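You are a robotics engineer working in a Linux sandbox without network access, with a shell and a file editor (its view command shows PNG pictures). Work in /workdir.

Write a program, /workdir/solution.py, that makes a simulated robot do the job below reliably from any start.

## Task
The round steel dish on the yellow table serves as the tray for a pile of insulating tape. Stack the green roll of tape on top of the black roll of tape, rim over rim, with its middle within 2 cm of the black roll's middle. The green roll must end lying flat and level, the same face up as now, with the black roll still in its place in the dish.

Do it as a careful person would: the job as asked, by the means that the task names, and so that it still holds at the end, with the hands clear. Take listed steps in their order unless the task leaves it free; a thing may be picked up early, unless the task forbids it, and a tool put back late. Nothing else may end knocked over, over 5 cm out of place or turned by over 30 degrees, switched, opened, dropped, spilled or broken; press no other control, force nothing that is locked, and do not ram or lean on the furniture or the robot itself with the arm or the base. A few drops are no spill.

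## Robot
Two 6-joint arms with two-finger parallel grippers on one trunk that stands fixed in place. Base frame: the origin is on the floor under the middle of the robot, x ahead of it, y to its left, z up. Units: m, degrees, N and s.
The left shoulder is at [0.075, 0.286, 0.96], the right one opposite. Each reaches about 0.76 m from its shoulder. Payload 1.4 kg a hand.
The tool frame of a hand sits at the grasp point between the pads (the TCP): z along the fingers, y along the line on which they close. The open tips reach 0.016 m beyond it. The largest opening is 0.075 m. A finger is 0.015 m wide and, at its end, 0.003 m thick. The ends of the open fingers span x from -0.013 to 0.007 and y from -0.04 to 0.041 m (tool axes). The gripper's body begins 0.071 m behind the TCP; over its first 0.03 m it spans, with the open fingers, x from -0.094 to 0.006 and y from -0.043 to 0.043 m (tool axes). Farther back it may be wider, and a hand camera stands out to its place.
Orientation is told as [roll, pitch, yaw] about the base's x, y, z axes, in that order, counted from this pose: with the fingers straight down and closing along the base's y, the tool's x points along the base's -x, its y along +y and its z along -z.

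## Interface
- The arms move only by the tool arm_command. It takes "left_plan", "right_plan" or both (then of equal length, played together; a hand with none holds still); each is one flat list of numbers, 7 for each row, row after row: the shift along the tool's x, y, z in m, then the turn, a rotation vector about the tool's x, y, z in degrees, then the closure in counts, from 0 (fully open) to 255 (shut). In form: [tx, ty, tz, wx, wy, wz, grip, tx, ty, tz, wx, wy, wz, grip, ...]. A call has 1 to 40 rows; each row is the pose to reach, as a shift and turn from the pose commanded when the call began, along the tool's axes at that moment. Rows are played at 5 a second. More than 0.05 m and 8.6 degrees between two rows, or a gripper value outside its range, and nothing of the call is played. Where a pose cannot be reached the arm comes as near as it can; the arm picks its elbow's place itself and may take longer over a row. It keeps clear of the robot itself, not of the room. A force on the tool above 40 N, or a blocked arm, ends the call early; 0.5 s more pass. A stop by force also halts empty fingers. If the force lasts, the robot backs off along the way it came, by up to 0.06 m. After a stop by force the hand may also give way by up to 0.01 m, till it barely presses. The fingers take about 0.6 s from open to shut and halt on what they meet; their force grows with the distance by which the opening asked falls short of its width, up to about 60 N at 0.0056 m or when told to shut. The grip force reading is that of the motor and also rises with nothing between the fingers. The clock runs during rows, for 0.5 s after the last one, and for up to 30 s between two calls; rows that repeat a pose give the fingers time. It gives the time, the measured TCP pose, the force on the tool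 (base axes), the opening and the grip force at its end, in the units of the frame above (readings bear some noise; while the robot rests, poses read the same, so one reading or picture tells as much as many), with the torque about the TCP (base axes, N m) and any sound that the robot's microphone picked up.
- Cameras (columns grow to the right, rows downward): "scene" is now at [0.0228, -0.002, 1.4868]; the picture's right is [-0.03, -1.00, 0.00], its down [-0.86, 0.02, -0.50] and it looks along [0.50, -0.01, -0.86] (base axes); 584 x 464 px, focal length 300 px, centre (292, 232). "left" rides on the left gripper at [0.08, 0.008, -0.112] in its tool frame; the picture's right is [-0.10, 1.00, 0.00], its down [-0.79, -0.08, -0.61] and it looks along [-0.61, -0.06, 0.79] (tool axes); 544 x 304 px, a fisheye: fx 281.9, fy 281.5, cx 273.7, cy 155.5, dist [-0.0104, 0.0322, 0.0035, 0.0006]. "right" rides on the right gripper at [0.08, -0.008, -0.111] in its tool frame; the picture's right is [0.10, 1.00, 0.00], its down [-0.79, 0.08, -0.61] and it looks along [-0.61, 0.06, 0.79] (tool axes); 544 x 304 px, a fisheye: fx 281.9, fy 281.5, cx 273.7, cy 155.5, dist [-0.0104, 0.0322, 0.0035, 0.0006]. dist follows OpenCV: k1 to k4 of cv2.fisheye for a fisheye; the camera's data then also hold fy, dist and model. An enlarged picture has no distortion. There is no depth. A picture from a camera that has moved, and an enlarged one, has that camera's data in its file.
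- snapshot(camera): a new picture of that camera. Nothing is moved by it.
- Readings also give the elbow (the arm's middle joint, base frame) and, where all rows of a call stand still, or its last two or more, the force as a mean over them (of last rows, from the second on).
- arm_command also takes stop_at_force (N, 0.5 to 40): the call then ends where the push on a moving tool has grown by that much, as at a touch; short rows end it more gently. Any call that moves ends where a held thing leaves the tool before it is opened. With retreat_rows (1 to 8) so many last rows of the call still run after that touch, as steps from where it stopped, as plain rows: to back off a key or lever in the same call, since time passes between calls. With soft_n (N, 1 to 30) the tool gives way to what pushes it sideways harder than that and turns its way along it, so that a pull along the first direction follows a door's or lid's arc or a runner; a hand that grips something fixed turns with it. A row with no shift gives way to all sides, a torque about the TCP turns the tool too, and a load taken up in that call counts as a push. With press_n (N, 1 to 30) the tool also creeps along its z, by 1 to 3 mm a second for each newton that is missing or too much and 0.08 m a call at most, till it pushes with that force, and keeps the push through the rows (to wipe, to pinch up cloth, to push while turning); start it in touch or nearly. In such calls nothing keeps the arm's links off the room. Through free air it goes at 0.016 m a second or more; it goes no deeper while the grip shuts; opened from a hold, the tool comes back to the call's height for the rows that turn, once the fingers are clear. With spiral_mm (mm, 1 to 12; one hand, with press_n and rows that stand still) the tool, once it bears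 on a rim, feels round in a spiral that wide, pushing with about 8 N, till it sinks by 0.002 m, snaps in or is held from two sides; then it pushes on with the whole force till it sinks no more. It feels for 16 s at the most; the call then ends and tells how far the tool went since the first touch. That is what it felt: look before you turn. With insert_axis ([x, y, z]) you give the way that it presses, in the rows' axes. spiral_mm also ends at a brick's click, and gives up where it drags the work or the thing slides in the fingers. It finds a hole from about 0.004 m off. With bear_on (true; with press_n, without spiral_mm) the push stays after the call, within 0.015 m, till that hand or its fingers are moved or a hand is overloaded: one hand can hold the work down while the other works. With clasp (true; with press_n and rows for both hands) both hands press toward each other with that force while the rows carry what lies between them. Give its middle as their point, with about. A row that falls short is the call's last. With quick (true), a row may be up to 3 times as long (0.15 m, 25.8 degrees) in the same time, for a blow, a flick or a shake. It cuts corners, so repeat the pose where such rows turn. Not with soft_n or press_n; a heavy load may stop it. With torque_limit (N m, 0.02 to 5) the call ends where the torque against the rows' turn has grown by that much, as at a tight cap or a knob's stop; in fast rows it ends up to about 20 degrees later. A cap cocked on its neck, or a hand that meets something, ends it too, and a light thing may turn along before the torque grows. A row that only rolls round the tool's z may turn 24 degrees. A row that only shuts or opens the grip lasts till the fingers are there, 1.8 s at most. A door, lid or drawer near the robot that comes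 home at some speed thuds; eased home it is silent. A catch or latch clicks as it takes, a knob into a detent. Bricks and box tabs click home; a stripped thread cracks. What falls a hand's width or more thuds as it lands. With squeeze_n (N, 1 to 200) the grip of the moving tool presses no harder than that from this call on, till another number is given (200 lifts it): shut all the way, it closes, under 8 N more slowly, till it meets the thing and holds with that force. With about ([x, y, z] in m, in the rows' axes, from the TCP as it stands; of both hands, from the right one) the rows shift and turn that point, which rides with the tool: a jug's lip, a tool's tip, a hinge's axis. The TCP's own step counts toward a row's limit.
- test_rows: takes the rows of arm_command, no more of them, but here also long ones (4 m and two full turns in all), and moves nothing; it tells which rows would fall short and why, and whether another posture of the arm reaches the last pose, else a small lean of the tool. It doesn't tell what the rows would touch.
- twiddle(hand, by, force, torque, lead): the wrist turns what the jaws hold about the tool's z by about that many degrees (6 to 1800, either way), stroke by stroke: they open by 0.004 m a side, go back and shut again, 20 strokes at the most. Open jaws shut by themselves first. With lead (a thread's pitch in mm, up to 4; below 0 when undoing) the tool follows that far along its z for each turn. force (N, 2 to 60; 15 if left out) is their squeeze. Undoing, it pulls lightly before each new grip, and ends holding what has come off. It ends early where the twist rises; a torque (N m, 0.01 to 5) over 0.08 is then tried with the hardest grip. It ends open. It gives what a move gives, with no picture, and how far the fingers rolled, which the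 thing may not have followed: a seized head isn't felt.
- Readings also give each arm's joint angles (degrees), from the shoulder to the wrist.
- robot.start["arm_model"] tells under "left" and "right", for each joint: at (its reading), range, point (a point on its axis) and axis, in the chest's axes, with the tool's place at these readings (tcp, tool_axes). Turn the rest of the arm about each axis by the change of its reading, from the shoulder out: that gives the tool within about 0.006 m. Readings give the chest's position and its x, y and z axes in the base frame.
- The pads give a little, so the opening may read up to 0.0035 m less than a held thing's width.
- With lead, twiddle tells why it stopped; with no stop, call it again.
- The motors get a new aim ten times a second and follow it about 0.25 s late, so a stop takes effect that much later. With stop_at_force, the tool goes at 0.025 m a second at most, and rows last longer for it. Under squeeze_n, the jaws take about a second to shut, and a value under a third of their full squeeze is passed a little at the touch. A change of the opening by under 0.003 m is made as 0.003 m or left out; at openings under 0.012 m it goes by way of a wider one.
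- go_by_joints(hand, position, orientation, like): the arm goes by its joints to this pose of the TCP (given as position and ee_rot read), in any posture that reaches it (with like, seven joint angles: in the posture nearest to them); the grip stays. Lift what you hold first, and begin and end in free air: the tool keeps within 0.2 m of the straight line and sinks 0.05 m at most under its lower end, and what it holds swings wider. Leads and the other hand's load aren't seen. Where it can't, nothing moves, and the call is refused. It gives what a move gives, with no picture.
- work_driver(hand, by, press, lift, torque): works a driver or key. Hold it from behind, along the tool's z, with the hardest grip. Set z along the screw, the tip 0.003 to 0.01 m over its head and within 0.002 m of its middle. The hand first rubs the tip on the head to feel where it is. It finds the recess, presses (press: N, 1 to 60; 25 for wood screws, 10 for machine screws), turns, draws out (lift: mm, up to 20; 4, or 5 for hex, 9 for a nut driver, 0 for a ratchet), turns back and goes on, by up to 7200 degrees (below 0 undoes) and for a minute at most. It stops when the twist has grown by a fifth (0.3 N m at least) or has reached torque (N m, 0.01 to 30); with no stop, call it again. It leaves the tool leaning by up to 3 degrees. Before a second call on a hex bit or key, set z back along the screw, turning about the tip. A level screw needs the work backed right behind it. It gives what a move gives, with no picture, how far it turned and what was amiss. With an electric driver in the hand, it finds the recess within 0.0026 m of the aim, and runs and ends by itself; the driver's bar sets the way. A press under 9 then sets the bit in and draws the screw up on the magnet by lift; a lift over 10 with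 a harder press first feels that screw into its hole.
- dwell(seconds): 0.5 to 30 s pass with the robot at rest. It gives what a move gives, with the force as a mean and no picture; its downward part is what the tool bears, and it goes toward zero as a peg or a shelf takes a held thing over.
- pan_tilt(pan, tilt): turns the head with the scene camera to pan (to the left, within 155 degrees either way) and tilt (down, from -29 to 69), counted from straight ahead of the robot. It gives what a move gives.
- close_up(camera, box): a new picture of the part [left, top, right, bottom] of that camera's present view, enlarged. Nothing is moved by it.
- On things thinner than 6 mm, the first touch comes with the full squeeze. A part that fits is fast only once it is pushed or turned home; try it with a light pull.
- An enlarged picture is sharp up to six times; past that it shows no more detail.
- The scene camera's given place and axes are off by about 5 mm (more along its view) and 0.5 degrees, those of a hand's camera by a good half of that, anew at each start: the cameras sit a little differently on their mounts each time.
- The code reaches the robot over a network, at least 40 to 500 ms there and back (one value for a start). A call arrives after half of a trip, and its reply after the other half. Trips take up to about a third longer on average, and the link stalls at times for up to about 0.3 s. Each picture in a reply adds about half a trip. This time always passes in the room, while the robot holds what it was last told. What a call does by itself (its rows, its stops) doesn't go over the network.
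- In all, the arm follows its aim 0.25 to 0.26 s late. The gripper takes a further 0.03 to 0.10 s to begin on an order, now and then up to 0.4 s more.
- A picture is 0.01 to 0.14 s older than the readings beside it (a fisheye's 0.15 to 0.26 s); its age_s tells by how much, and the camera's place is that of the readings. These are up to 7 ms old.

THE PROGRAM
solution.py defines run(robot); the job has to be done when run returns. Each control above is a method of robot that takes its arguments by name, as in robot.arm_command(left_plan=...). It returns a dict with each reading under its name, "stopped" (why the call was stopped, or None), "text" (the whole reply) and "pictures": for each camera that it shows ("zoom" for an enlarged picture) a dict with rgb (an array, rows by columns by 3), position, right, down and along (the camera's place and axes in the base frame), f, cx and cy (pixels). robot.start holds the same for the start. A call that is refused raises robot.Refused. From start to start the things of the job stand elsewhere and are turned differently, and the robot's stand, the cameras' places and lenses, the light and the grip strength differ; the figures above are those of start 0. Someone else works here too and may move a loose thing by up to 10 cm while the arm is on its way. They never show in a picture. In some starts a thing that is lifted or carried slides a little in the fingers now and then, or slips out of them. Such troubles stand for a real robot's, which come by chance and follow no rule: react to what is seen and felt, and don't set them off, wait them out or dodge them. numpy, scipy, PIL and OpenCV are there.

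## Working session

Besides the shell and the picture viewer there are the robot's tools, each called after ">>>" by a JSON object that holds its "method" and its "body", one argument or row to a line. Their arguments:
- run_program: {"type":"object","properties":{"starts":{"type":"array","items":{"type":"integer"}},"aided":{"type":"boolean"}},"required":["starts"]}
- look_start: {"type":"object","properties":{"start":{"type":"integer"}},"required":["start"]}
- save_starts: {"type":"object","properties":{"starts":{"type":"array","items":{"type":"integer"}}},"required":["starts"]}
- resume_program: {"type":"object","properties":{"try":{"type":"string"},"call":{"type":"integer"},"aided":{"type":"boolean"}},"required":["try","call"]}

Start 0 reads:
time_s: 0.0
left_position: [0.2609, 0.0739, 0.9843]
left_ee_rot: [-0.6, 0.3, -0.2]
left_force: [0.1, 0.0, 0.1]
left_torque: [-0.02, 0.04, 0.0]
left_gripper_width: 0.075
left_grasp_force: 0.0
left_joint angles: [42.4, 13.3, 0.0, 88.7, 77.8, 89.4, 42.2]
left_elbow: [0.1201, 0.2448, 1.217]
right_position: [0.2584, -0.4689, 0.9988]
right_ee_rot: [-0.6, 0.1, -0.2]
right_force: [0.1, 0.4, -1.1]
right_torque: [-0.02, 0.0, -0.05]
right_gripper_width: 0.075
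right_grasp_force: 0.1
right_joint angles: [-34.6, 4.9, 0.0, 95.2, 79.6, 90.5, -34.4]
right_elbow: [0.0952, -0.3239, 1.2229]
chest position: [-0.0, -0.0001, 0.9598]
chest axes: [[1.0, 0.0004, 0.0], [-0.0004, 1.0, 0.0], [0.0, 0.0, 1.0]]
head pan, tilt: [-1.6, 59.7]
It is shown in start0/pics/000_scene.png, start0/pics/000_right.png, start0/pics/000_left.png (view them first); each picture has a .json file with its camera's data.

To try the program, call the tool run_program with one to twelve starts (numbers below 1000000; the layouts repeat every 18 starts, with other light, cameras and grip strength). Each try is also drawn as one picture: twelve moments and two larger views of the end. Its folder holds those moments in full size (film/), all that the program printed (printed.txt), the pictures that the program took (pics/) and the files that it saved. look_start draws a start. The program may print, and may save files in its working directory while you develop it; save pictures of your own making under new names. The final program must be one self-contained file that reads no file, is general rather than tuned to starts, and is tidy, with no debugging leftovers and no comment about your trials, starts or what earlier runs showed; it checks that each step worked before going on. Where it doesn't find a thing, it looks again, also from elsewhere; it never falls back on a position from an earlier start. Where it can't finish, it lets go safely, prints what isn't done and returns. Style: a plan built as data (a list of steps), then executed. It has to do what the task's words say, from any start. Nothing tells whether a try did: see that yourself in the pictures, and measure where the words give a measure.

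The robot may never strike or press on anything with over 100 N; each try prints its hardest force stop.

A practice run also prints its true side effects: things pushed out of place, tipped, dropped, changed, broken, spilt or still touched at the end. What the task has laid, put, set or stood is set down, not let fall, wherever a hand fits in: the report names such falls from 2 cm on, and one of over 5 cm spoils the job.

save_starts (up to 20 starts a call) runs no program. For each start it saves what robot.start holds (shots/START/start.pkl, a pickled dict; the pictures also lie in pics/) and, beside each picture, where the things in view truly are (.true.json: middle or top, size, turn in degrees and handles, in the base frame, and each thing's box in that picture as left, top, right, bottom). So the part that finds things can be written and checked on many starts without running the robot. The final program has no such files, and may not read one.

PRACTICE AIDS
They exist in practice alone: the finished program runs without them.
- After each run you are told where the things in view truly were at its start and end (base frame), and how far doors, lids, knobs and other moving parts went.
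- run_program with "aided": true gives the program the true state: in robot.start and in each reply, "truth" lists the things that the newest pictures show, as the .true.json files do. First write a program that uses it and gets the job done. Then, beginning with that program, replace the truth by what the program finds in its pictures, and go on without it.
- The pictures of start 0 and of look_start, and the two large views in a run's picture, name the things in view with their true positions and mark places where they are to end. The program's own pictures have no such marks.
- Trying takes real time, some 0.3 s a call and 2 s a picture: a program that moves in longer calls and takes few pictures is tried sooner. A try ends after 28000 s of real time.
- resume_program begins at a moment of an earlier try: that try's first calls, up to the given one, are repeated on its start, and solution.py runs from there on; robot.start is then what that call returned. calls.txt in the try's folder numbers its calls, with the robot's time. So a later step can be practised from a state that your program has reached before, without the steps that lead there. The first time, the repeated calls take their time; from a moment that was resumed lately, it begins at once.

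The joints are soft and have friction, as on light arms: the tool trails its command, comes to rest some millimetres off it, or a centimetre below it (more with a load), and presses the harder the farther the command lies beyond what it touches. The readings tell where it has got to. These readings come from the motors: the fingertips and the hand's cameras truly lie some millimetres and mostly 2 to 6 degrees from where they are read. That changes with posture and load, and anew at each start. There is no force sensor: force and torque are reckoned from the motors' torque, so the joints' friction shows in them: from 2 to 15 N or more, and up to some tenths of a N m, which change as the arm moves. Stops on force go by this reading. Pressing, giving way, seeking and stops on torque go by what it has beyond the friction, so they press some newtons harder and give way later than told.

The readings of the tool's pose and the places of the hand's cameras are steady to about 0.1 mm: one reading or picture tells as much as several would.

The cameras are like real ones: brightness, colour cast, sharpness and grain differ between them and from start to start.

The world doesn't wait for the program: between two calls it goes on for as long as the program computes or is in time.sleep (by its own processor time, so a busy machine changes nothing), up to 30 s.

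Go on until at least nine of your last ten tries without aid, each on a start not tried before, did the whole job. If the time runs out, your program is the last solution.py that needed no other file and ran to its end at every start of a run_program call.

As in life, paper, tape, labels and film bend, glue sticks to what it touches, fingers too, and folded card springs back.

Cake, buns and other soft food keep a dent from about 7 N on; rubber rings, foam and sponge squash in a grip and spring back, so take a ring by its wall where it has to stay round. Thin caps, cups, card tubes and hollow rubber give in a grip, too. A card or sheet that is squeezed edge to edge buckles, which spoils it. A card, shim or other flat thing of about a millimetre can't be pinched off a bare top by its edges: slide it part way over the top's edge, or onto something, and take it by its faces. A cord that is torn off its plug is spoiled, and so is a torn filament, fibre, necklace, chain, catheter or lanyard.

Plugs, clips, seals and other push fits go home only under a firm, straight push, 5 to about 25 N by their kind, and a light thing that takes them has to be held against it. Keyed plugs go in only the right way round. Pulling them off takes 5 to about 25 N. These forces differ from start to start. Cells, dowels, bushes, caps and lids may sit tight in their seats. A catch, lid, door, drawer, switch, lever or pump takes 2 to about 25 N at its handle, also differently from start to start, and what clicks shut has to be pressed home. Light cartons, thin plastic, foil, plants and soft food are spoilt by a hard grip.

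```bash
cd /workdir; ls -laR . | head -50; cat start0/pics/*.json; python3 -c "import cv2, scipy, numpy; print(cv2.__version__, scipy.__version__, numpy.__version__)"; nproc
```

```text
.:
total 16
drwxr-xr-x  4 agent agent 4096 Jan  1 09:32 .
drwxr-xr-x 22 root  root  4096 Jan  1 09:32 ..
drwxr-xr-x  2 agent agent 4096 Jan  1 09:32 pics
drwxr-xr-x  3 agent agent 4096 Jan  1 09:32 start0

./pics:
total 8
drwxr-xr-x 2 agent agent 4096 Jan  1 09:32 .
drwxr-xr-x 4 agent agent 4096 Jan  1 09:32 ..

./start0:
total 12
drwxr-xr-x 3 agent agent 4096 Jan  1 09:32 .
drwxr-xr-x 4 agent agent 4096 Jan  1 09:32 ..
drwxr-xr-x 2 agent agent 4096 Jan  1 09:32 pics

./start0/pics:
total 844
drwxr-xr-x 2 agent agent   4096 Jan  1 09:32 .
drwxr-xr-x 3 agent agent   4096 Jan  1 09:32 ..
-rw-r--r-- 1 agent agent    275 Jan  1  1970 000_left.json
-rw-r--r-- 1 agent agent 219054 Jan  1  1970 000_left.png
-rw-r--r-- 1 agent agent    275 Jan  1  1970 000_right.json
-rw-r--r-- 1 agent agent 218506 Jan  1  1970 000_right.png
-rw-r--r-- 1 agent agent    199 Jan  1  1970 000_scene.json
-rw-r--r-- 1 agent agent 400745 Jan  1  1970 000_scene.png
{"position": [0.1822, 0.0816, 1.0974], "right": [0.1013, 0.9948, -0.0107], "down": [0.7899, -0.0739, 0.6089], "along": [0.605, -0.0702, -0.7932], "f": 281.9, "cx": 273.7, "cy": 155.5, "fy": 281.5, "dist": [-0.0104, 0.0322, 0.0035, 0.0006], "model": "fisheye", "age_s": 0.232}{"position": [0.1778, -0.4761, 1.1099], "right": [-0.0938, 0.9956, -0.0109], "down": [0.7874, 0.0809, 0.611], "along": [0.6092, 0.0488, -0.7915], "f": 281.9, "cx": 273.7, "cy": 155.5, "fy": 281.5, "dist": [-0.0104, 0.0322, 0.0035, 0.0006], "model": "fisheye", "age_s": 0.192}{"position": [0.0228, -0.002, 1.4868], "right": [-0.0282, -0.9996, 0.0], "down": [-0.8629, 0.0244, -0.5047], "along":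 [0.5045, -0.0142, -0.8633], "f": 299.9, "cx": 292.0, "cy": 232.0, "age_s": 0.021}4.12.0 1.16.1 2.3.5
2
```

View /workdir/start0/pics/000_scene.png

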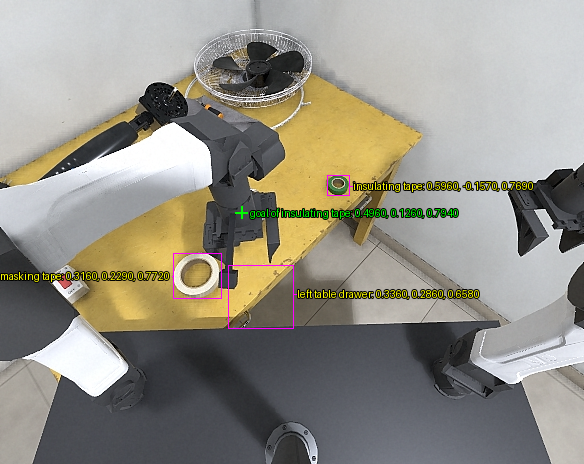

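View /workdir/start0/pics/000_right.png

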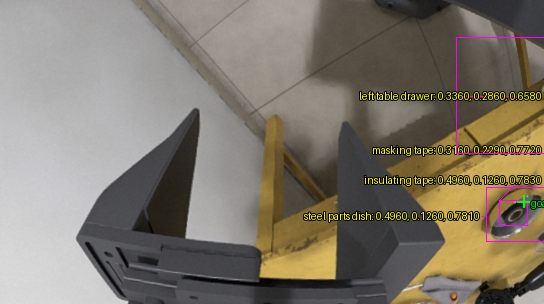

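View /workdir/start0/pics/000_left.png

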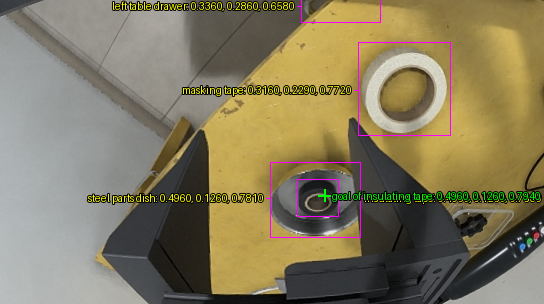

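>>> {"method": "save_starts", "body": {
  "starts": [0,1,2,3,4,5,6,7,8,9,10,11,12,13,14,15,16,17]
}}

```text
shots/0: start.pkl, pics/000_scene.true.json, pics/000_right.true.json, pics/000_left.true.json
shots/1: start.pkl, pics/000_scene.true.json, pics/000_right.true.json, pics/000_left.true.json
shots/2: start.pkl, pics/000_scene.true.json, pics/000_right.true.json, pics/000_left.true.json
shots/3: start.pkl, pics/000_scene.true.json, pics/000_right.true.json, pics/000_left.true.json
shots/4: start.pkl, pics/000_scene.true.json, pics/000_right.true.json, pics/000_left.true.json
shots/5: start.pkl, pics/000_scene.true.json, pics/000_right.true.json, pics/000_left.true.json
shots/6: start.pkl, pics/000_scene.true.json, pics/000_right.true.json, pics/000_left.true.json
shots/7: start.pkl, pics/000_scene.true.json, pics/000_right.true.json, pics/000_left.true.json
shots/8: start.pkl, pics/000_scene.true.json, pics/000_right.true.json, pics/000_left.true.json
shots/9: start.pkl, pics/000_scene.true.json, pics/000_right.true.json, pics/000_left.true.json
shots/10: start.pkl, pics/000_scene.true.json, pics/000_right.true.json, pics/000_left.true.json
shots/11: start.pkl, pics/000_scene.true.json, pics/000_right.true.json, pics/000_left.true.json
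shots/12: start.pkl, pics/000_scene.true.json, pics/000_right.true.json, pics/000_left.true.json
shots/13: start.pkl, pics/000_scene.true.json, pics/000_right.true.json, pics/000_left.true.json
shots/14: start.pkl, pics/000_scene.true.json, pics/000_right.true.json, pics/000_left.true.json
shots/15: start.pkl, pics/000_scene.true.json, pics/000_right.true.json, pics/000_left.true.json
shots/16: start.pkl, pics/000_scene.true.json, pics/000_right.true.json, pics/000_left.true.json
shots/17: start.pkl, pics/000_scene.true.json, pics/000_right.true.json, pics/000_left.true.json
```

```bash
cd /workdir; ls shots/0 shots/0/pics; cat shots/0/pics/*.true.json; python3 -c "
import pickle
s=pickle.load(open('shots/0/start.pkl','rb'))
for k,v in s.items():
    if k=='pictures':
        for c,p in v.items(): print(c,{a:(b if a!='rgb' else b.shape) for a,b in p.items()})
    else: print(k,':',repr(v))
"
```

```text
shots/0:
pics
start.pkl

shots/0/pics:
000_left.json
000_left.png
000_left.true.json
000_right.json
000_right.png
000_right.true.json
000_scene.json
000_scene.png
000_scene.true.json
{"time_s": 0.0, "things": [{"name": "insulating tape", "centre": [0.596, -0.157, 0.769], "size": [0.062, 0.062, 0.019], "yaw": 13.0, "tilt": 0, "foot_top_z": [0.76, 0.779]}, {"name": "insulating tape", "centre": [0.496, 0.126, 0.783], "size": [0.062, 0.062, 0.019], "yaw": -45.0, "tilt": 0, "foot_top_z": [0.774, 0.793], "box": [297, 179, 338, 216]}, {"name": "masking tape", "centre": [0.316, 0.229, 0.772], "size": [0.112, 0.112, 0.025], "yaw": -45.0, "tilt": 0, "foot_top_z": [0.76, 0.785], "box": [358, 42, 450, 135]}, {"name": "steel parts dish", "centre": [0.496, 0.126, 0.781], "size": [0.15, 0.146, 0.042], "yaw": -45.0, "tilt": 0, "foot_top_z": [0.76, 0.802], "box": [270, 162, 360, 237]},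 {"name": "left table drawer", "centre": [0.336, 0.286, 0.658], "handles": [[0.189, 0.14, 0.678]], "moves": "slides", "axis": [-0.71, -0.71, 0.0], "now": 0.0, "shut_open": [0.0, 0.34], "box": [301, -45, 380, 22]}]}{"time_s": 0.0, "things": [{"name": "insulating tape", "centre": [0.596, -0.157, 0.769], "size": [0.062, 0.062, 0.019], "yaw": 13.0, "tilt": 0, "foot_top_z": [0.76, 0.779]}, {"name": "insulating tape", "centre": [0.496, 0.126, 0.783], "size": [0.062, 0.062, 0.019], "yaw": -45.0, "tilt": 0, "foot_top_z": [0.774, 0.793], "box": [499, 200, 527, 225]}, {"name": "masking tape", "centre": [0.316, 0.229, 0.772], "size": [0.112, 0.112, 0.025], "yaw": -45.0, "tilt": 0, "foot_top_z": [0.76, 0.785], "box": [556, 127, 599, 178]}, {"name": "steel parts dish", "centre": [0.496, 0.126, 0.781], "size": [0.15, 0.146, 0.042], "yaw": -45.0, "tilt": 0, "foot_top_z": [0.76, 0.802], "box": [486, 187, 544, 241]}, {"name": "left table drawer", "centre": [0.336, 0.286, 0.658], "handles": [[0.189, 0.14, 0.678]], "moves": "slides", "axis": [-0.71, -0.71, 0.0], "now": 0.0, "shut_open": [0.0, 0.34], "box": [456, 37, 599, 153]}]}{"time_s": 0.0, "things": [{"name": "insulating tape", "centre": [0.596, -0.157, 0.769], "size": [0.062, 0.062, 0.019], "yaw": 13.0, "tilt": 0, "foot_top_z": [0.76, 0.779], "box": [327, 175, 349, 195]}, {"name": "insulating tape", "centre": [0.496, 0.126, 0.783], "size": [0.062, 0.062, 0.019], "yaw": -45.0, "tilt": 0, "foot_top_z": [0.774, 0.793]}, {"name": "masking tape", "centre": [0.316, 0.229, 0.772], "size": [0.112, 0.112, 0.025], "yaw": -45.0, "tilt": 0, "foot_top_z": [0.76, 0.785], "box": [173, 253, 221, 298]}, {"name": "steel parts dish", "centre": [0.496, 0.126, 0.781], "size": [0.15, 0.146, 0.042], "yaw": -45.0, "tilt": 0, "foot_top_z": [0.76, 0.802]}, {"name":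 "left table drawer", "centre": [0.336, 0.286, 0.658], "handles": [[0.189, 0.14, 0.678]], "moves": "slides", "axis": [-0.71, -0.71, 0.0], "now": 0.0, "shut_open": [0.0, 0.34], "box": [228, 265, 293, 328]}]}stopped : None
text : 'time_s: 0.0\nleft_position: [0.2609, 0.0739, 0.9843]\nleft_ee_rot: [-0.6, 0.3, -0.2]\nleft_force: [0.1, 0.0, 0.1]\nleft_torque: [-0.02, 0.04, 0.0]\nleft_gripper_width: 0.075\nleft_grasp_force: 0.0\nleft_joint angles: [42.4, 13.3, 0.0, 88.7, 77.8, 89.4, 42.2]\nleft_elbow: [0.1201, 0.2448, 1.217]\nright_position: [0.2584, -0.4689, 0.9988]\nright_ee_rot: [-0.6, 0.1, -0.2]\nright_force: [0.1, 0.4, -1.1]\nright_torque: [-0.02, 0.0, -0.05]\nright_gripper_width: 0.075\nright_grasp_force: 0.1\nright_joint angles: [-34.6, 4.9, 0.0, 95.2, 79.6, 90.5, -34.4]\nright_elbow: [0.0952, -0.3239, 1.2229]\nchest position: [-0.0, -0.0001, 0.9598]\nchest axes: [[1.0, 0.0004, 0.0], [-0.0004, 1.0, 0.0], [0.0, 0.0, 1.0]]\nhead pan, tilt: [-1.6, 59.7]'
time_s : 0.0
left_position : [0.2609, 0.0739, 0.9843]
left_ee_rot : [-0.6, 0.3, -0.2]
left_force : [0.1, 0.0, 0.1]
left_torque : [-0.02, 0.04, 0.0]
left_gripper_width : 0.075
left_grasp_force : 0.0
left_joint angles : [42.4, 13.3, 0.0, 88.7, 77.8, 89.4, 42.2]
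left_elbow : [0.1201, 0.2448, 1.217]
right_position : [0.2584, -0.4689, 0.9988]
right_ee_rot : [-0.6, 0.1, -0.2]
right_force : [0.1, 0.4, -1.1]
right_torque : [-0.02, 0.0, -0.05]
right_gripper_width : 0.075
right_grasp_force : 0.1
right_joint angles : [-34.6, 4.9, 0.0, 95.2, 79.6, 90.5, -34.4]
right_elbow : [0.0952, -0.3239, 1.2229]
chest position : [-0.0, -0.0001, 0.9598]
chest axes : [[1.0, 0.0004, 0.0], [-0.0004, 1.0, 0.0], [0.0, 0.0, 1.0]]
head pan, tilt : [-1.6, 59.7]
scene {'position': array([ 0.0228, -0.002 ,  1.4868]), 'right': array([-0.0282, -0.9996,  0.    ]), 'down': array([-0.8629,  0.0244, -0.5047]), 'along': array([ 0.5045, -0.0142, -0.8633]), 'f': 299.9, 'cx': 292.0, 'cy': 232.0, 'age_s': 0.021, 'rgb': (464, 584, 3)}
right {'position': array([ 0.1778, -0.4761,  1.1099]), 'right': array([-0.0938,  0.9956, -0.0109]), 'down': array([0.7874, 0.0809, 0.611 ]), 'along': array([ 0.6092,  0.0488, -0.7915]), 'f': 281.9, 'cx': 273.7, 'cy': 155.5, 'fy': 281.5, 'dist': array([-0.0104,  0.0322,  0.0035,  0.0006]), 'model': 'fisheye', 'age_s': 0.192, 'rgb': (304, 544, 3)}
left {'position': array([0.1822, 0.0816, 1.0974]), 'right': array([ 0.1013,  0.9948, -0.0107]), 'down': array([ 0.7899, -0.0739,  0.6089]), 'along': array([ 0.605 , -0.0702, -0.7932]), 'f': 281.9, 'cx': 273.7, 'cy': 155.5, 'fy': 281.5, 'dist': array([-0.0104,  0.0322,  0.0035,  0.0006]), 'model': 'fisheye', 'age_s': 0.232, 'rgb': (304, 544, 3)}
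arm_model : {'left': {'at': [42.43, 13.32, 0.0, 88.73, 77.79, 89.35, 42.21], 'range': [[-148.0, 173.0], [-88.0, 118.0], [0.0, 0.0], [2.0, 175.0], [-88.0, 88.0], [2.0, 178.0], [-118.0, 118.0]], 'point': [[0.06, 0.3, -0.0409], [0.0747, 0.2865, 0.0], [0.0747, 0.2865, 0.0], [0.1197, 0.2454, 0.2569], [0.3058, 0.0753, 0.2644], [0.3351, 0.0486, 0.1905], [0.3057, 0.0749, 0.1551]], 'axis': [[0.0, 0.0, -1.0], [0.6746, 0.7381, 0.0], [0.0, 0.0, 0.0], [0.6746, 0.7381, 0.0], [0.6746, 0.7381, 0.0], [0.7381, -0.6746, 0.0028], [0.0056, 0.0102, 0.9999]], 'slides': [False, False, False, False, False, False, False], 'tcp': [0.261, 0.0737, 0.0244], 'tool_axes': [[-1.0, 0.0039, 0.0056], [0.0038, 0.9999, -0.0102], [-0.0056, -0.0102, -0.9999]]}, 'right': {'at': [-34.62, 4.88, 0.0, 95.23, 79.59, 90.55, -34.43], 'range': [[-148.0, 173.0], [-88.0, 118.0], [0.0, 0.0], [2.0, 175.0], [-88.0, 88.0], [2.0, 178.0], [-118.0, 118.0]], 'point': [[0.06, -0.3, -0.0409], [0.0765, -0.3113, 0.0], [0.0765, -0.3113, 0.0], [0.0949, -0.3241, 0.263], [0.3021, -0.4671, 0.2791], [0.3349, -0.4898, 0.2054], [0.3024, -0.4677, 0.1698]], 'axis': [[0.0, 0.0, 1.0], [0.5681, 0.8229, 0.0], [0.0, 0.0, 0.0], [0.5681, 0.8229, 0.0], [0.5681, 0.8229, 0.0], [-0.8229, 0.5681, -0.0054], [-0.0009, -0.011, -0.9999]], 'slides': [False, False, False, False, False, False, False], 'tcp': [0.2583, -0.469, 0.0389], 'tool_axes': [[-1.0, 0.0034, 0.0009], [0.0034, 0.9999, -0.011], [-0.0009, -0.011, -0.9999]]}}
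```

```bash
cd /workdir; python3 -c "
import pickle, numpy as np, cv2
for j in range(3):
    ims=[]
    for i in range(6*j,6*j+6):
        s=pickle.load(open(f'shots/{i}/start.pkl','rb'))
        im=s['pictures']['scene']['rgb'].copy()
        cv2.putText(im,str(i),(10,30),0,1,(255,0,0),2)
        ims.append(im)
    m=np.vstack([np.hstack(ims[:3]),np.hstack(ims[3:])])
    cv2.imwrite(f'pics/scene{j}.png',m[...,::-1])
"
python3 - <<'E'
import json,glob,pickle
for i in range(18):
    d={}
    s=pickle.load(open(f'/workdir/shots/{i}/start.pkl','rb'))
    print(i, s['left_position'], s['right_position'], s.get('head pan, tilt'), s['chest position'])
    for c in ['scene','left','right']:
        t=json.load(open(f'/workdir/shots/{i}/pics/000_{c}.true.json'))
        print('   ',c,t if 0 else '')
        for o in (t if isinstance(t,list) else t.get('things',t)):
            print('      ',o)
    if i>1: break
E
```

```text
0 [0.2609, 0.0739, 0.9843] [0.2584, -0.4689, 0.9988] [-1.6, 59.7] [-0.0, -0.0001, 0.9598]
    scene 
       {'name': 'insulating tape', 'centre': [0.596, -0.157, 0.769], 'size': [0.062, 0.062, 0.019], 'yaw': 13.0, 'tilt': 0, 'foot_top_z': [0.76, 0.779], 'box': [327, 175, 349, 195]}
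       {'name': 'insulating tape', 'centre': [0.496, 0.126, 0.783], 'size': [0.062, 0.062, 0.019], 'yaw': -45.0, 'tilt': 0, 'foot_top_z': [0.774, 0.793]}
       {'name': 'masking tape', 'centre': [0.316, 0.229, 0.772], 'size': [0.112, 0.112, 0.025], 'yaw': -45.0, 'tilt': 0, 'foot_top_z': [0.76, 0.785], 'box': [173, 253, 221, 298]}
       {'name': 'steel parts dish', 'centre': [0.496, 0.126, 0.781], 'size': [0.15, 0.146, 0.042], 'yaw': -45.0, 'tilt': 0, 'foot_top_z': [0.76, 0.802]}
       {'name': 'left table drawer', 'centre': [0.336, 0.286, 0.658], 'handles': [[0.189, 0.14, 0.678]], 'moves': 'slides', 'axis': [-0.71, -0.71, 0.0], 'now': 0.0, 'shut_open': [0.0, 0.34], 'box': [228, 265, 293, 328]}
    left 
       {'name': 'insulating tape', 'centre': [0.596, -0.157, 0.769], 'size': [0.062, 0.062, 0.019], 'yaw': 13.0, 'tilt': 0, 'foot_top_z': [0.76, 0.779]}
       {'name': 'insulating tape', 'centre': [0.496, 0.126, 0.783], 'size': [0.062, 0.062, 0.019], 'yaw': -45.0, 'tilt': 0, 'foot_top_z': [0.774, 0.793], 'box': [297, 179, 338, 216]}
       {'name': 'masking tape', 'centre': [0.316, 0.229, 0.772], 'size': [0.112, 0.112, 0.025], 'yaw': -45.0, 'tilt': 0, 'foot_top_z': [0.76, 0.785], 'box': [358, 42, 450, 135]}
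       {'name': 'steel parts dish', 'centre': [0.496, 0.126, 0.781], 'size': [0.15, 0.146, 0.042], 'yaw': -45.0, 'tilt': 0, 'foot_top_z': [0.76, 0.802], 'box': [270, 162, 360, 237]}
       {'name': 'left table drawer', 'centre': [0.336, 0.286, 0.658], 'handles': [[0.189, 0.14, 0.678]], 'moves': 'slides', 'axis': [-0.71, -0.71, 0.0], 'now': 0.0, 'shut_open': [0.0, 0.34], 'box': [301, -45, 380, 22]}
    right 
       {'name': 'insulating tape', 'centre': [0.596, -0.157, 0.769], 'size': [0.062, 0.062, 0.019], 'yaw': 13.0, 'tilt': 0, 'foot_top_z': [0.76, 0.779]}
       {'name': 'insulating tape', 'centre': [0.496, 0.126, 0.783], 'size': [0.062, 0.062, 0.019], 'yaw': -45.0, 'tilt': 0, 'foot_top_z': [0.774, 0.793], 'box': [499, 200, 527, 225]}
       {'name': 'masking tape', 'centre': [0.316, 0.229, 0.772], 'size': [0.112, 0.112, 0.025], 'yaw': -45.0, 'tilt': 0, 'foot_top_z': [0.76, 0.785], 'box': [556, 127, 599, 178]}
       {'name': 'steel parts dish', 'centre': [0.496, 0.126, 0.781], 'size': [0.15, 0.146, 0.042], 'yaw': -45.0, 'tilt': 0, 'foot_top_z': [0.76, 0.802], 'box': [486, 187, 544, 241]}
       {'name': 'left table drawer', 'centre': [0.336, 0.286, 0.658], 'handles': [[0.189, 0.14, 0.678]], 'moves': 'slides', 'axis': [-0.71, -0.71, 0.0], 'now': 0.0, 'shut_open': [0.0, 0.34], 'box': [456, 37, 599, 153]}
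1 [0.2976, 0.1522, 1.0078] [0.2754, -0.4438, 0.9955] [-2.2, 68.7] [0.0001, -0.0001, 0.96]
    scene 
       {'name': 'insulating tape', 'centre': [0.471, -0.045, 0.769], 'size': [0.062, 0.062, 0.019], 'yaw': 48.0, 'tilt': 0, 'foot_top_z': [0.76, 0.779], 'box': [292, 178, 309, 195]}
       {'name': 'insulating tape', 'centre': [0.43, 0.122, 0.783], 'size': [0.062, 0.062, 0.019], 'yaw': -45.0, 'tilt': 0, 'foot_top_z': [0.774, 0.793], 'box': [245, 187, 264, 205]}
       {'name': 'masking tape', 'centre': [0.25, 0.224, 0.772], 'size': [0.112, 0.112, 0.025], 'yaw': -45.0, 'tilt': 0, 'foot_top_z': [0.76, 0.785], 'box': [205, 229, 241, 263]}
       {'name': 'steel parts dish', 'centre': [0.43, 0.122, 0.781], 'size': [0.15, 0.146, 0.042], 'yaw': -45.0, 'tilt': 0, 'foot_top_z': [0.76, 0.802], 'box': [232, 176, 275, 214]}
       {'name': 'left table drawer', 'centre': [0.336, 0.216, 0.658], 'handles': [[0.189, 0.069, 0.678]], 'moves': 'slides', 'axis': [-0.71, -0.71, 0.0], 'now': 0.0, 'shut_open': [0.0, 0.34], 'box': [276, 235, 297, 263]}
       {'name': 'socket switch', 'centre': [0.299, 0.471, 0.794], 'handles': [[0.306, 0.479, 0.801]], 'moves': 'turns', 'axis': [-0.71, 0.71, 0.0], 'pivot': [0.299, 0.472, 0.792], 'now': -12.0, 'shut_open': [-12.0, 12.0], 'box': [142, 227, 154, 239]}
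       {'name': 'spinner knob', 'centre': [0.607, 0.355, 0.777], 'size': [0.041, 0.04, 0.027], 'yaw': -45.0, 'tilt': 0, 'foot_top_z': [0.764, 0.791]}
       {'name': 'parts tub', 'centre': [0.593, 0.395, 0.78], 'size': [0.12, 0.164, 0.04], 'yaw': 173.0, 'tilt': 0, 'foot_top_z': [0.76, 0.8], 'box': [158, 145, 191, 176]}
    left 
       {'name': 'insulating tape', 'centre': [0.471, -0.045, 0.769], 'size': [0.062, 0.062, 0.019], 'yaw': 48.0, 'tilt': 0, 'foot_top_z': [0.76, 0.779], 'box': [146, 157, 180, 189]}
       {'name': 'insulating tape', 'centre': [0.43, 0.122, 0.783], 'size': [0.062, 0.062, 0.019], 'yaw': -45.0, 'tilt': 0, 'foot_top_z': [0.774, 0.793], 'box': [236, 121, 280, 166]}
       {'name': 'masking tape', 'centre': [0.25, 0.224, 0.772], 'size': [0.112, 0.112, 0.025], 'yaw': -45.0, 'tilt': 0, 'foot_top_z': [0.76, 0.785], 'box': [270, -46, 370, 51]}
       {'name': 'steel parts dish', 'centre': [0.43, 0.122, 0.781], 'size': [0.15, 0.146, 0.042], 'yaw': -45.0, 'tilt': 0, 'foot_top_z': [0.76, 0.802], 'box': [207, 98, 313, 192]}
       {'name': 'left table drawer', 'centre': [0.336, 0.216, 0.658], 'handles': [[0.189, 0.069, 0.678]], 'moves': 'slides', 'axis': [-0.71, -0.71, 0.0], 'now': 0.0, 'shut_open': [0.0, 0.34]}
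       {'name': 'socket switch', 'centre': [0.299, 0.471, 0.794], 'handles': [[0.306, 0.479, 0.801]], 'moves': 'turns', 'axis': [-0.71, 0.71, 0.0], 'pivot': [0.299, 0.472, 0.792], 'now': -12.0, 'shut_open': [-12.0, 12.0], 'box': [479, 21, 505, 52]}
       {'name': 'spinner knob', 'centre': [0.607, 0.355, 0.777], 'size': [0.041, 0.04, 0.027], 'yaw': -45.0, 'tilt': 0, 'foot_top_z': [0.764, 0.791]}
       {'name': 'parts tub', 'centre': [0.593, 0.395, 0.78], 'size': [0.12, 0.164, 0.04], 'yaw': 173.0, 'tilt': 0, 'foot_top_z': [0.76, 0.8], 'box': [405, 168, 469, 223]}
    right 
       {'name': 'insulating tape', 'centre': [0.471, -0.045, 0.769], 'size': [0.062, 0.062, 0.019], 'yaw': 48.0, 'tilt': 0, 'foot_top_z': [0.76, 0.779], 'box': [449, 138, 479, 170]}
       {'name': 'insulating tape', 'centre': [0.43, 0.122, 0.783], 'size': [0.062, 0.062, 0.019], 'yaw': -45.0, 'tilt': 0, 'foot_top_z': [0.774, 0.793], 'box': [513, 127, 540, 156]}
       {'name': 'masking tape', 'centre': [0.25, 0.224, 0.772], 'size': [0.112, 0.112, 0.025], 'yaw': -45.0, 'tilt': 0, 'foot_top_z': [0.76, 0.785], 'box': [555, 30, 607, 102]}
       {'name': 'steel parts dish', 'centre': [0.43, 0.122, 0.781], 'size': [0.15, 0.146, 0.042], 'yaw': -45.0, 'tilt': 0, 'foot_top_z': [0.76, 0.802], 'box': [500, 109, 558, 175]}
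       {'name': 'left table drawer', 'centre': [0.336, 0.216, 0.658], 'handles': [[0.189, 0.069, 0.678]], 'moves': 'slides', 'axis': [-0.71, -0.71, 0.0], 'now': 0.0, 'shut_open': [0.0, 0.34], 'box': [406, -42, 581, 118]}
       {'name': 'socket switch', 'centre': [0.299, 0.471, 0.794], 'handles': [[0.306, 0.479, 0.801]], 'moves': 'turns', 'axis': [-0.71, 0.71, 0.0], 'pivot': [0.299, 0.472, 0.792], 'now': -12.0, 'shut_open': [-12.0, 12.0]}
       {'name': 'spinner knob', 'centre': [0.607, 0.355, 0.777], 'size': [0.041, 0.04, 0.027], 'yaw': -45.0, 'tilt': 0, 'foot_top_z': [0.764, 0.791], 'box': [530, 182, 545, 198]}
       {'name': 'parts tub', 'centre': [0.593, 0.395, 0.78], 'size': [0.12, 0.164, 0.04], 'yaw': 173.0, 'tilt': 0, 'foot_top_z': [0.76, 0.8], 'box': [523, 168, 575, 210]}
2 [0.3707, 0.2423, 0.9353] [0.3279, -0.0675, 0.9361] [1.3, 67.1] [-0.0, -0.0001, 0.9602]
    scene 
       {'name': 'insulating tape', 'centre': [0.501, 0.027, 0.769], 'size': [0.062, 0.062, 0.019], 'yaw': -163.0, 'tilt': 0, 'foot_top_z': [0.76, 0.779], 'box': [278, 160, 300, 182]}
       {'name': 'insulating tape', 'centre': [0.357, 0.194, 0.783], 'size': [0.062, 0.062, 0.019], 'yaw': -45.0, 'tilt': 0, 'foot_top_z': [0.774, 0.793], 'box': [211, 201, 236, 225]}
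       {'name': 'steel parts dish', 'centre': [0.357, 0.194, 0.781], 'size': [0.15, 0.146, 0.042], 'yaw': -45.0, 'tilt': 0, 'foot_top_z': [0.76, 0.802], 'box': [193, 185, 252, 237]}
       {'name': 'masking tape', 'centre': [0.177, 0.297, 0.772], 'size': [0.112, 0.112, 0.025], 'yaw': -45.0, 'tilt': 0, 'foot_top_z': [0.76, 0.785], 'box': [151, 257, 200, 278]}
       {'name': 'cover screw', 'centre': [0.499, 0.416, 0.767], 'size': [0.008, 0.008, 0.013], 'yaw': -10.0, 'tilt': 79, 'foot_top_z': [0.761, 0.773]}
       {'name': 'cover screw', 'centre': [0.482, 0.43, 0.767], 'size': [0.008, 0.008, 0.013], 'yaw': 120.0, 'tilt': 79, 'foot_top_z': [0.761, 0.773]}
       {'name': 'spinner knob', 'centre': [0.536, 0.425, 0.777], 'size': [0.041, 0.04, 0.027], 'yaw': -45.0, 'tilt': 0, 'foot_top_z': [0.764, 0.791]}
       {'name': 'cover screw', 'centre': [0.5, 0.446, 0.767], 'size': [0.008, 0.008, 0.013], 'yaw': -160.0, 'tilt': 79, 'foot_top_z': [0.761, 0.773]}
       {'name': 'left table drawer', 'centre': [0.265, 0.286, 0.658], 'handles': [[0.119, 0.14, 0.678]], 'moves': 'slides', 'axis': [-0.71, -0.71, 0.0], 'now': 0.0, 'shut_open': [0.0, 0.34]}
       {'name': 'parts tub', 'centre': [0.523, 0.465, 0.78], 'size': [0.12, 0.164, 0.04], 'yaw': 173.0, 'tilt': 0, 'foot_top_z': [0.76, 0.8], 'box': [98, 136, 161, 180]}
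       {'name': 'guard nut', 'centre': [0.542, 0.488, 0.77], 'size': [0.067, 0.067, 0.013], 'yaw': -37.0, 'tilt': 0, 'foot_top_z': [0.764, 0.777], 'box': [120, 147, 145, 168]}
       {'name': 'socket switch', 'centre': [0.228, 0.542, 0.794], 'handles': [[0.236, 0.55, 0.801]], 'moves': 'turns', 'axis': [-0.71, 0.71, 0.0], 'pivot': [0.228, 0.542, 0.792], 'now': -12.0, 'shut_open': [-12.0, 12.0]}
       {'name': 'high speed button', 'centre': [0.538, 0.592, 0.843], 'handles': [[0.535, 0.589, 0.848]], 'moves': 'slides', 'axis': [0.49, 0.42, -0.76], 'now': -0.0, 'shut_open': [0.0, 0.007]}
       {'name': 'medium speed button', 'centre': [0.524, 0.605, 0.841], 'handles': [[0.52, 0.602, 0.846]], 'moves': 'slides', 'axis': [0.49, 0.42, -0.76], 'now': -0.0, 'shut_open': [0.0, 0.007]}
       {'name': 'low speed button', 'centre': [0.509, 0.618, 0.839], 'handles': [[0.506, 0.615, 0.844]], 'moves': 'slides', 'axis': [0.49, 0.42, -0.76], 'now': -0.0, 'shut_open': [0.0, 0.007]}
       {'name': 'tilt knob', 'centre': [0.723, 0.434, 0.831], 'handles': [[0.723, 0.434, 0.831]], 'moves': 'turns', 'axis': [0.47, 0.6, 0.64], 'pivot': [0.734, 0.448, 0.845], 'now': -0.0, 'shut_open': [-180.0, 90.0]}
    left 
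       {'name': 'insulating tape', 'centre': [0.501, 0.027, 0.769], 'size': [0.062, 0.062, 0.019], 'yaw': -163.0, 'tilt': 0, 'foot_top_z': [0.76, 0.779], 'box': [112, 135, 157, 179]}
       {'name': 'insulating tape', 'centre': [0.357, 0.194, 0.783], 'size': [0.062, 0.062, 0.019], 'yaw': -45.0, 'tilt': 0, 'foot_top_z': [0.774, 0.793], 'box': [186, 2, 257, 72]}
       {'name': 'steel parts dish', 'centre': [0.357, 0.194, 0.781], 'size': [0.15, 0.146, 0.042], 'yaw': -45.0, 'tilt': 0, 'foot_top_z': [0.76, 0.802], 'box': [133, -44, 306, 116]}
       {'name': 'masking tape', 'centre': [0.177, 0.297, 0.772], 'size': [0.112, 0.112, 0.025], 'yaw': -45.0, 'tilt': 0, 'foot_top_z': [0.76, 0.785], 'box': [233, -179, 412, -92]}
       {'name': 'cover screw', 'centre': [0.499, 0.416, 0.767], 'size': [0.008, 0.008, 0.013], 'yaw': -10.0, 'tilt': 79, 'foot_top_z': [0.761, 0.773], 'box': [415, 125, 425, 133]}
       {'name': 'cover screw', 'centre': [0.482, 0.43, 0.767], 'size': [0.008, 0.008, 0.013], 'yaw': 120.0, 'tilt': 79, 'foot_top_z': [0.761, 0.773], 'box': [429, 114, 436, 123]}
       {'name': 'spinner knob', 'centre': [0.536, 0.425, 0.777], 'size': [0.041, 0.04, 0.027], 'yaw': -45.0, 'tilt': 0, 'foot_top_z': [0.764, 0.791], 'box': [407, 137, 438, 170]}
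       {'name': 'cover screw', 'centre': [0.5, 0.446, 0.767], 'size': [0.008, 0.008, 0.013], 'yaw': -160.0, 'tilt': 79, 'foot_top_z': [0.761, 0.773], 'box': [435, 124, 445, 130]}
       {'name': 'left table drawer', 'centre': [0.265, 0.286, 0.658], 'handles': [[0.119, 0.14, 0.678]], 'moves': 'slides', 'axis': [-0.71, -0.71, 0.0], 'now': 0.0, 'shut_open': [0.0, 0.34]}
       {'name': 'parts tub', 'centre': [0.523, 0.465, 0.78], 'size': [0.12, 0.164, 0.04], 'yaw': 173.0, 'tilt': 0, 'foot_top_z': [0.76, 0.8], 'box': [396, 104, 517, 192]}
       {'name': 'guard nut', 'centre': [0.542, 0.488, 0.77], 'size': [0.067, 0.067, 0.013], 'yaw': -37.0, 'tilt': 0, 'foot_top_z': [0.764, 0.777], 'box': [436, 129, 480, 171]}
       {'name': 'socket switch', 'centre': [0.228, 0.542, 0.794], 'handles': [[0.236, 0.55, 0.801]], 'moves': 'turns', 'axis': [-0.71, 0.71, 0.0], 'pivot': [0.228, 0.542, 0.792], 'now': -12.0, 'shut_open': [-12.0, 12.0], 'box': [546, -100, 566, -64]}
       {'name': 'high speed button', 'centre': [0.538, 0.592, 0.843], 'handles': [[0.535, 0.589, 0.848]], 'moves': 'slides', 'axis': [0.49, 0.42, -0.76], 'now': -0.0, 'shut_open': [0.0, 0.007], 'box': [531, 170, 543, 182]}
       {'name': 'medium speed button', 'centre': [0.524, 0.605, 0.841], 'handles': [[0.52, 0.602, 0.846]], 'moves': 'slides', 'axis': [0.49, 0.42, -0.76], 'now': -0.0, 'shut_open': [0.0, 0.007], 'box': [540, 161, 552, 172]}
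       {'name': 'low speed button', 'centre': [0.509, 0.618, 0.839], 'handles': [[0.506, 0.615, 0.844]], 'moves': 'slides', 'axis': [0.49, 0.42, -0.76], 'now': -0.0, 'shut_open': [0.0, 0.007], 'box': [549, 151, 562, 162]}
       {'name': 'tilt knob', 'centre': [0.723, 0.434, 0.831], 'handles': [[0.723, 0.434, 0.831]], 'moves': 'turns', 'axis': [0.47, 0.6, 0.64], 'pivot': [0.734, 0.448, 0.845], 'now': -0.0, 'shut_open': [-180.0, 90.0]}
    right 
       {'name': 'insulating tape', 'centre': [0.501, 0.027, 0.769], 'size': [0.062, 0.062, 0.019], 'yaw': -163.0, 'tilt': 0, 'foot_top_z': [0.76, 0.779], 'box': [304, 157, 339, 198]}
       {'name': 'insulating tape', 'centre': [0.357, 0.194, 0.783], 'size': [0.062, 0.062, 0.019], 'yaw': -45.0, 'tilt': 0, 'foot_top_z': [0.774, 0.793], 'box': [451, 91, 500, 144]}
       {'name': 'steel parts dish', 'centre': [0.357, 0.194, 0.781], 'size': [0.15, 0.146, 0.042], 'yaw': -45.0, 'tilt': 0, 'foot_top_z': [0.76, 0.802], 'box': [425, 59, 531, 174]}
       {'name': 'masking tape', 'centre': [0.177, 0.297, 0.772], 'size': [0.112, 0.112, 0.025], 'yaw': -45.0, 'tilt': 0, 'foot_top_z': [0.76, 0.785], 'box': [526, -32, 603, 70]}
       {'name': 'cover screw', 'centre': [0.499, 0.416, 0.767], 'size': [0.008, 0.008, 0.013], 'yaw': -10.0, 'tilt': 79, 'foot_top_z': [0.761, 0.773]}
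       {'name': 'cover screw', 'centre': [0.482, 0.43, 0.767], 'size': [0.008, 0.008, 0.013], 'yaw': 120.0, 'tilt': 79, 'foot_top_z': [0.761, 0.773]}
       {'name': 'spinner knob', 'centre': [0.536, 0.425, 0.777], 'size': [0.041, 0.04, 0.027], 'yaw': -45.0, 'tilt': 0, 'foot_top_z': [0.764, 0.791], 'box': [491, 201, 514, 224]}
       {'name': 'cover screw', 'centre': [0.5, 0.446, 0.767], 'size': [0.008, 0.008, 0.013], 'yaw': -160.0, 'tilt': 79, 'foot_top_z': [0.761, 0.773]}
       {'name': 'left table drawer', 'centre': [0.265, 0.286, 0.658], 'handles': [[0.119, 0.14, 0.678]], 'moves': 'slides', 'axis': [-0.71, -0.71, 0.0], 'now': 0.0, 'shut_open': [0.0, 0.34], 'box': [307, -106, 507, 47]}
       {'name': 'parts tub', 'centre': [0.523, 0.465, 0.78], 'size': [0.12, 0.164, 0.04], 'yaw': 173.0, 'tilt': 0, 'foot_top_z': [0.76, 0.8], 'box': [480, 180, 561, 246]}
       {'name': 'guard nut', 'centre': [0.542, 0.488, 0.77], 'size': [0.067, 0.067, 0.013], 'yaw': -37.0, 'tilt': 0, 'foot_top_z': [0.764, 0.777], 'box': [505, 200, 532, 226]}
       {'name': 'socket switch', 'centre': [0.228, 0.542, 0.794], 'handles': [[0.236, 0.55, 0.801]], 'moves': 'turns', 'axis': [-0.71, 0.71, 0.0], 'pivot': [0.228, 0.542, 0.792], 'now': -12.0, 'shut_open': [-12.0, 12.0]}
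       {'name': 'high speed button', 'centre': [0.538, 0.592, 0.843], 'handles': [[0.535, 0.589, 0.848]], 'moves': 'slides', 'axis': [0.49, 0.42, -0.76], 'now': -0.0, 'shut_open': [0.0, 0.007]}
       {'name': 'medium speed button', 'centre': [0.524, 0.605, 0.841], 'handles': [[0.52, 0.602, 0.846]], 'moves': 'slides', 'axis': [0.49, 0.42, -0.76], 'now': -0.0, 'shut_open': [0.0, 0.007]}
       {'name': 'low speed button', 'centre': [0.509, 0.618, 0.839], 'handles': [[0.506, 0.615, 0.844]], 'moves': 'slides', 'axis': [0.49, 0.42, -0.76], 'now': -0.0, 'shut_open': [0.0, 0.007]}
       {'name': 'tilt knob', 'centre': [0.723, 0.434, 0.831], 'handles': [[0.723, 0.434, 0.831]], 'moves': 'turns', 'axis': [0.47, 0.6, 0.64], 'pivot': [0.734, 0.448, 0.845], 'now': -0.0, 'shut_open': [-180.0, 90.0], 'box': [459, 277, 470, 288]}
```

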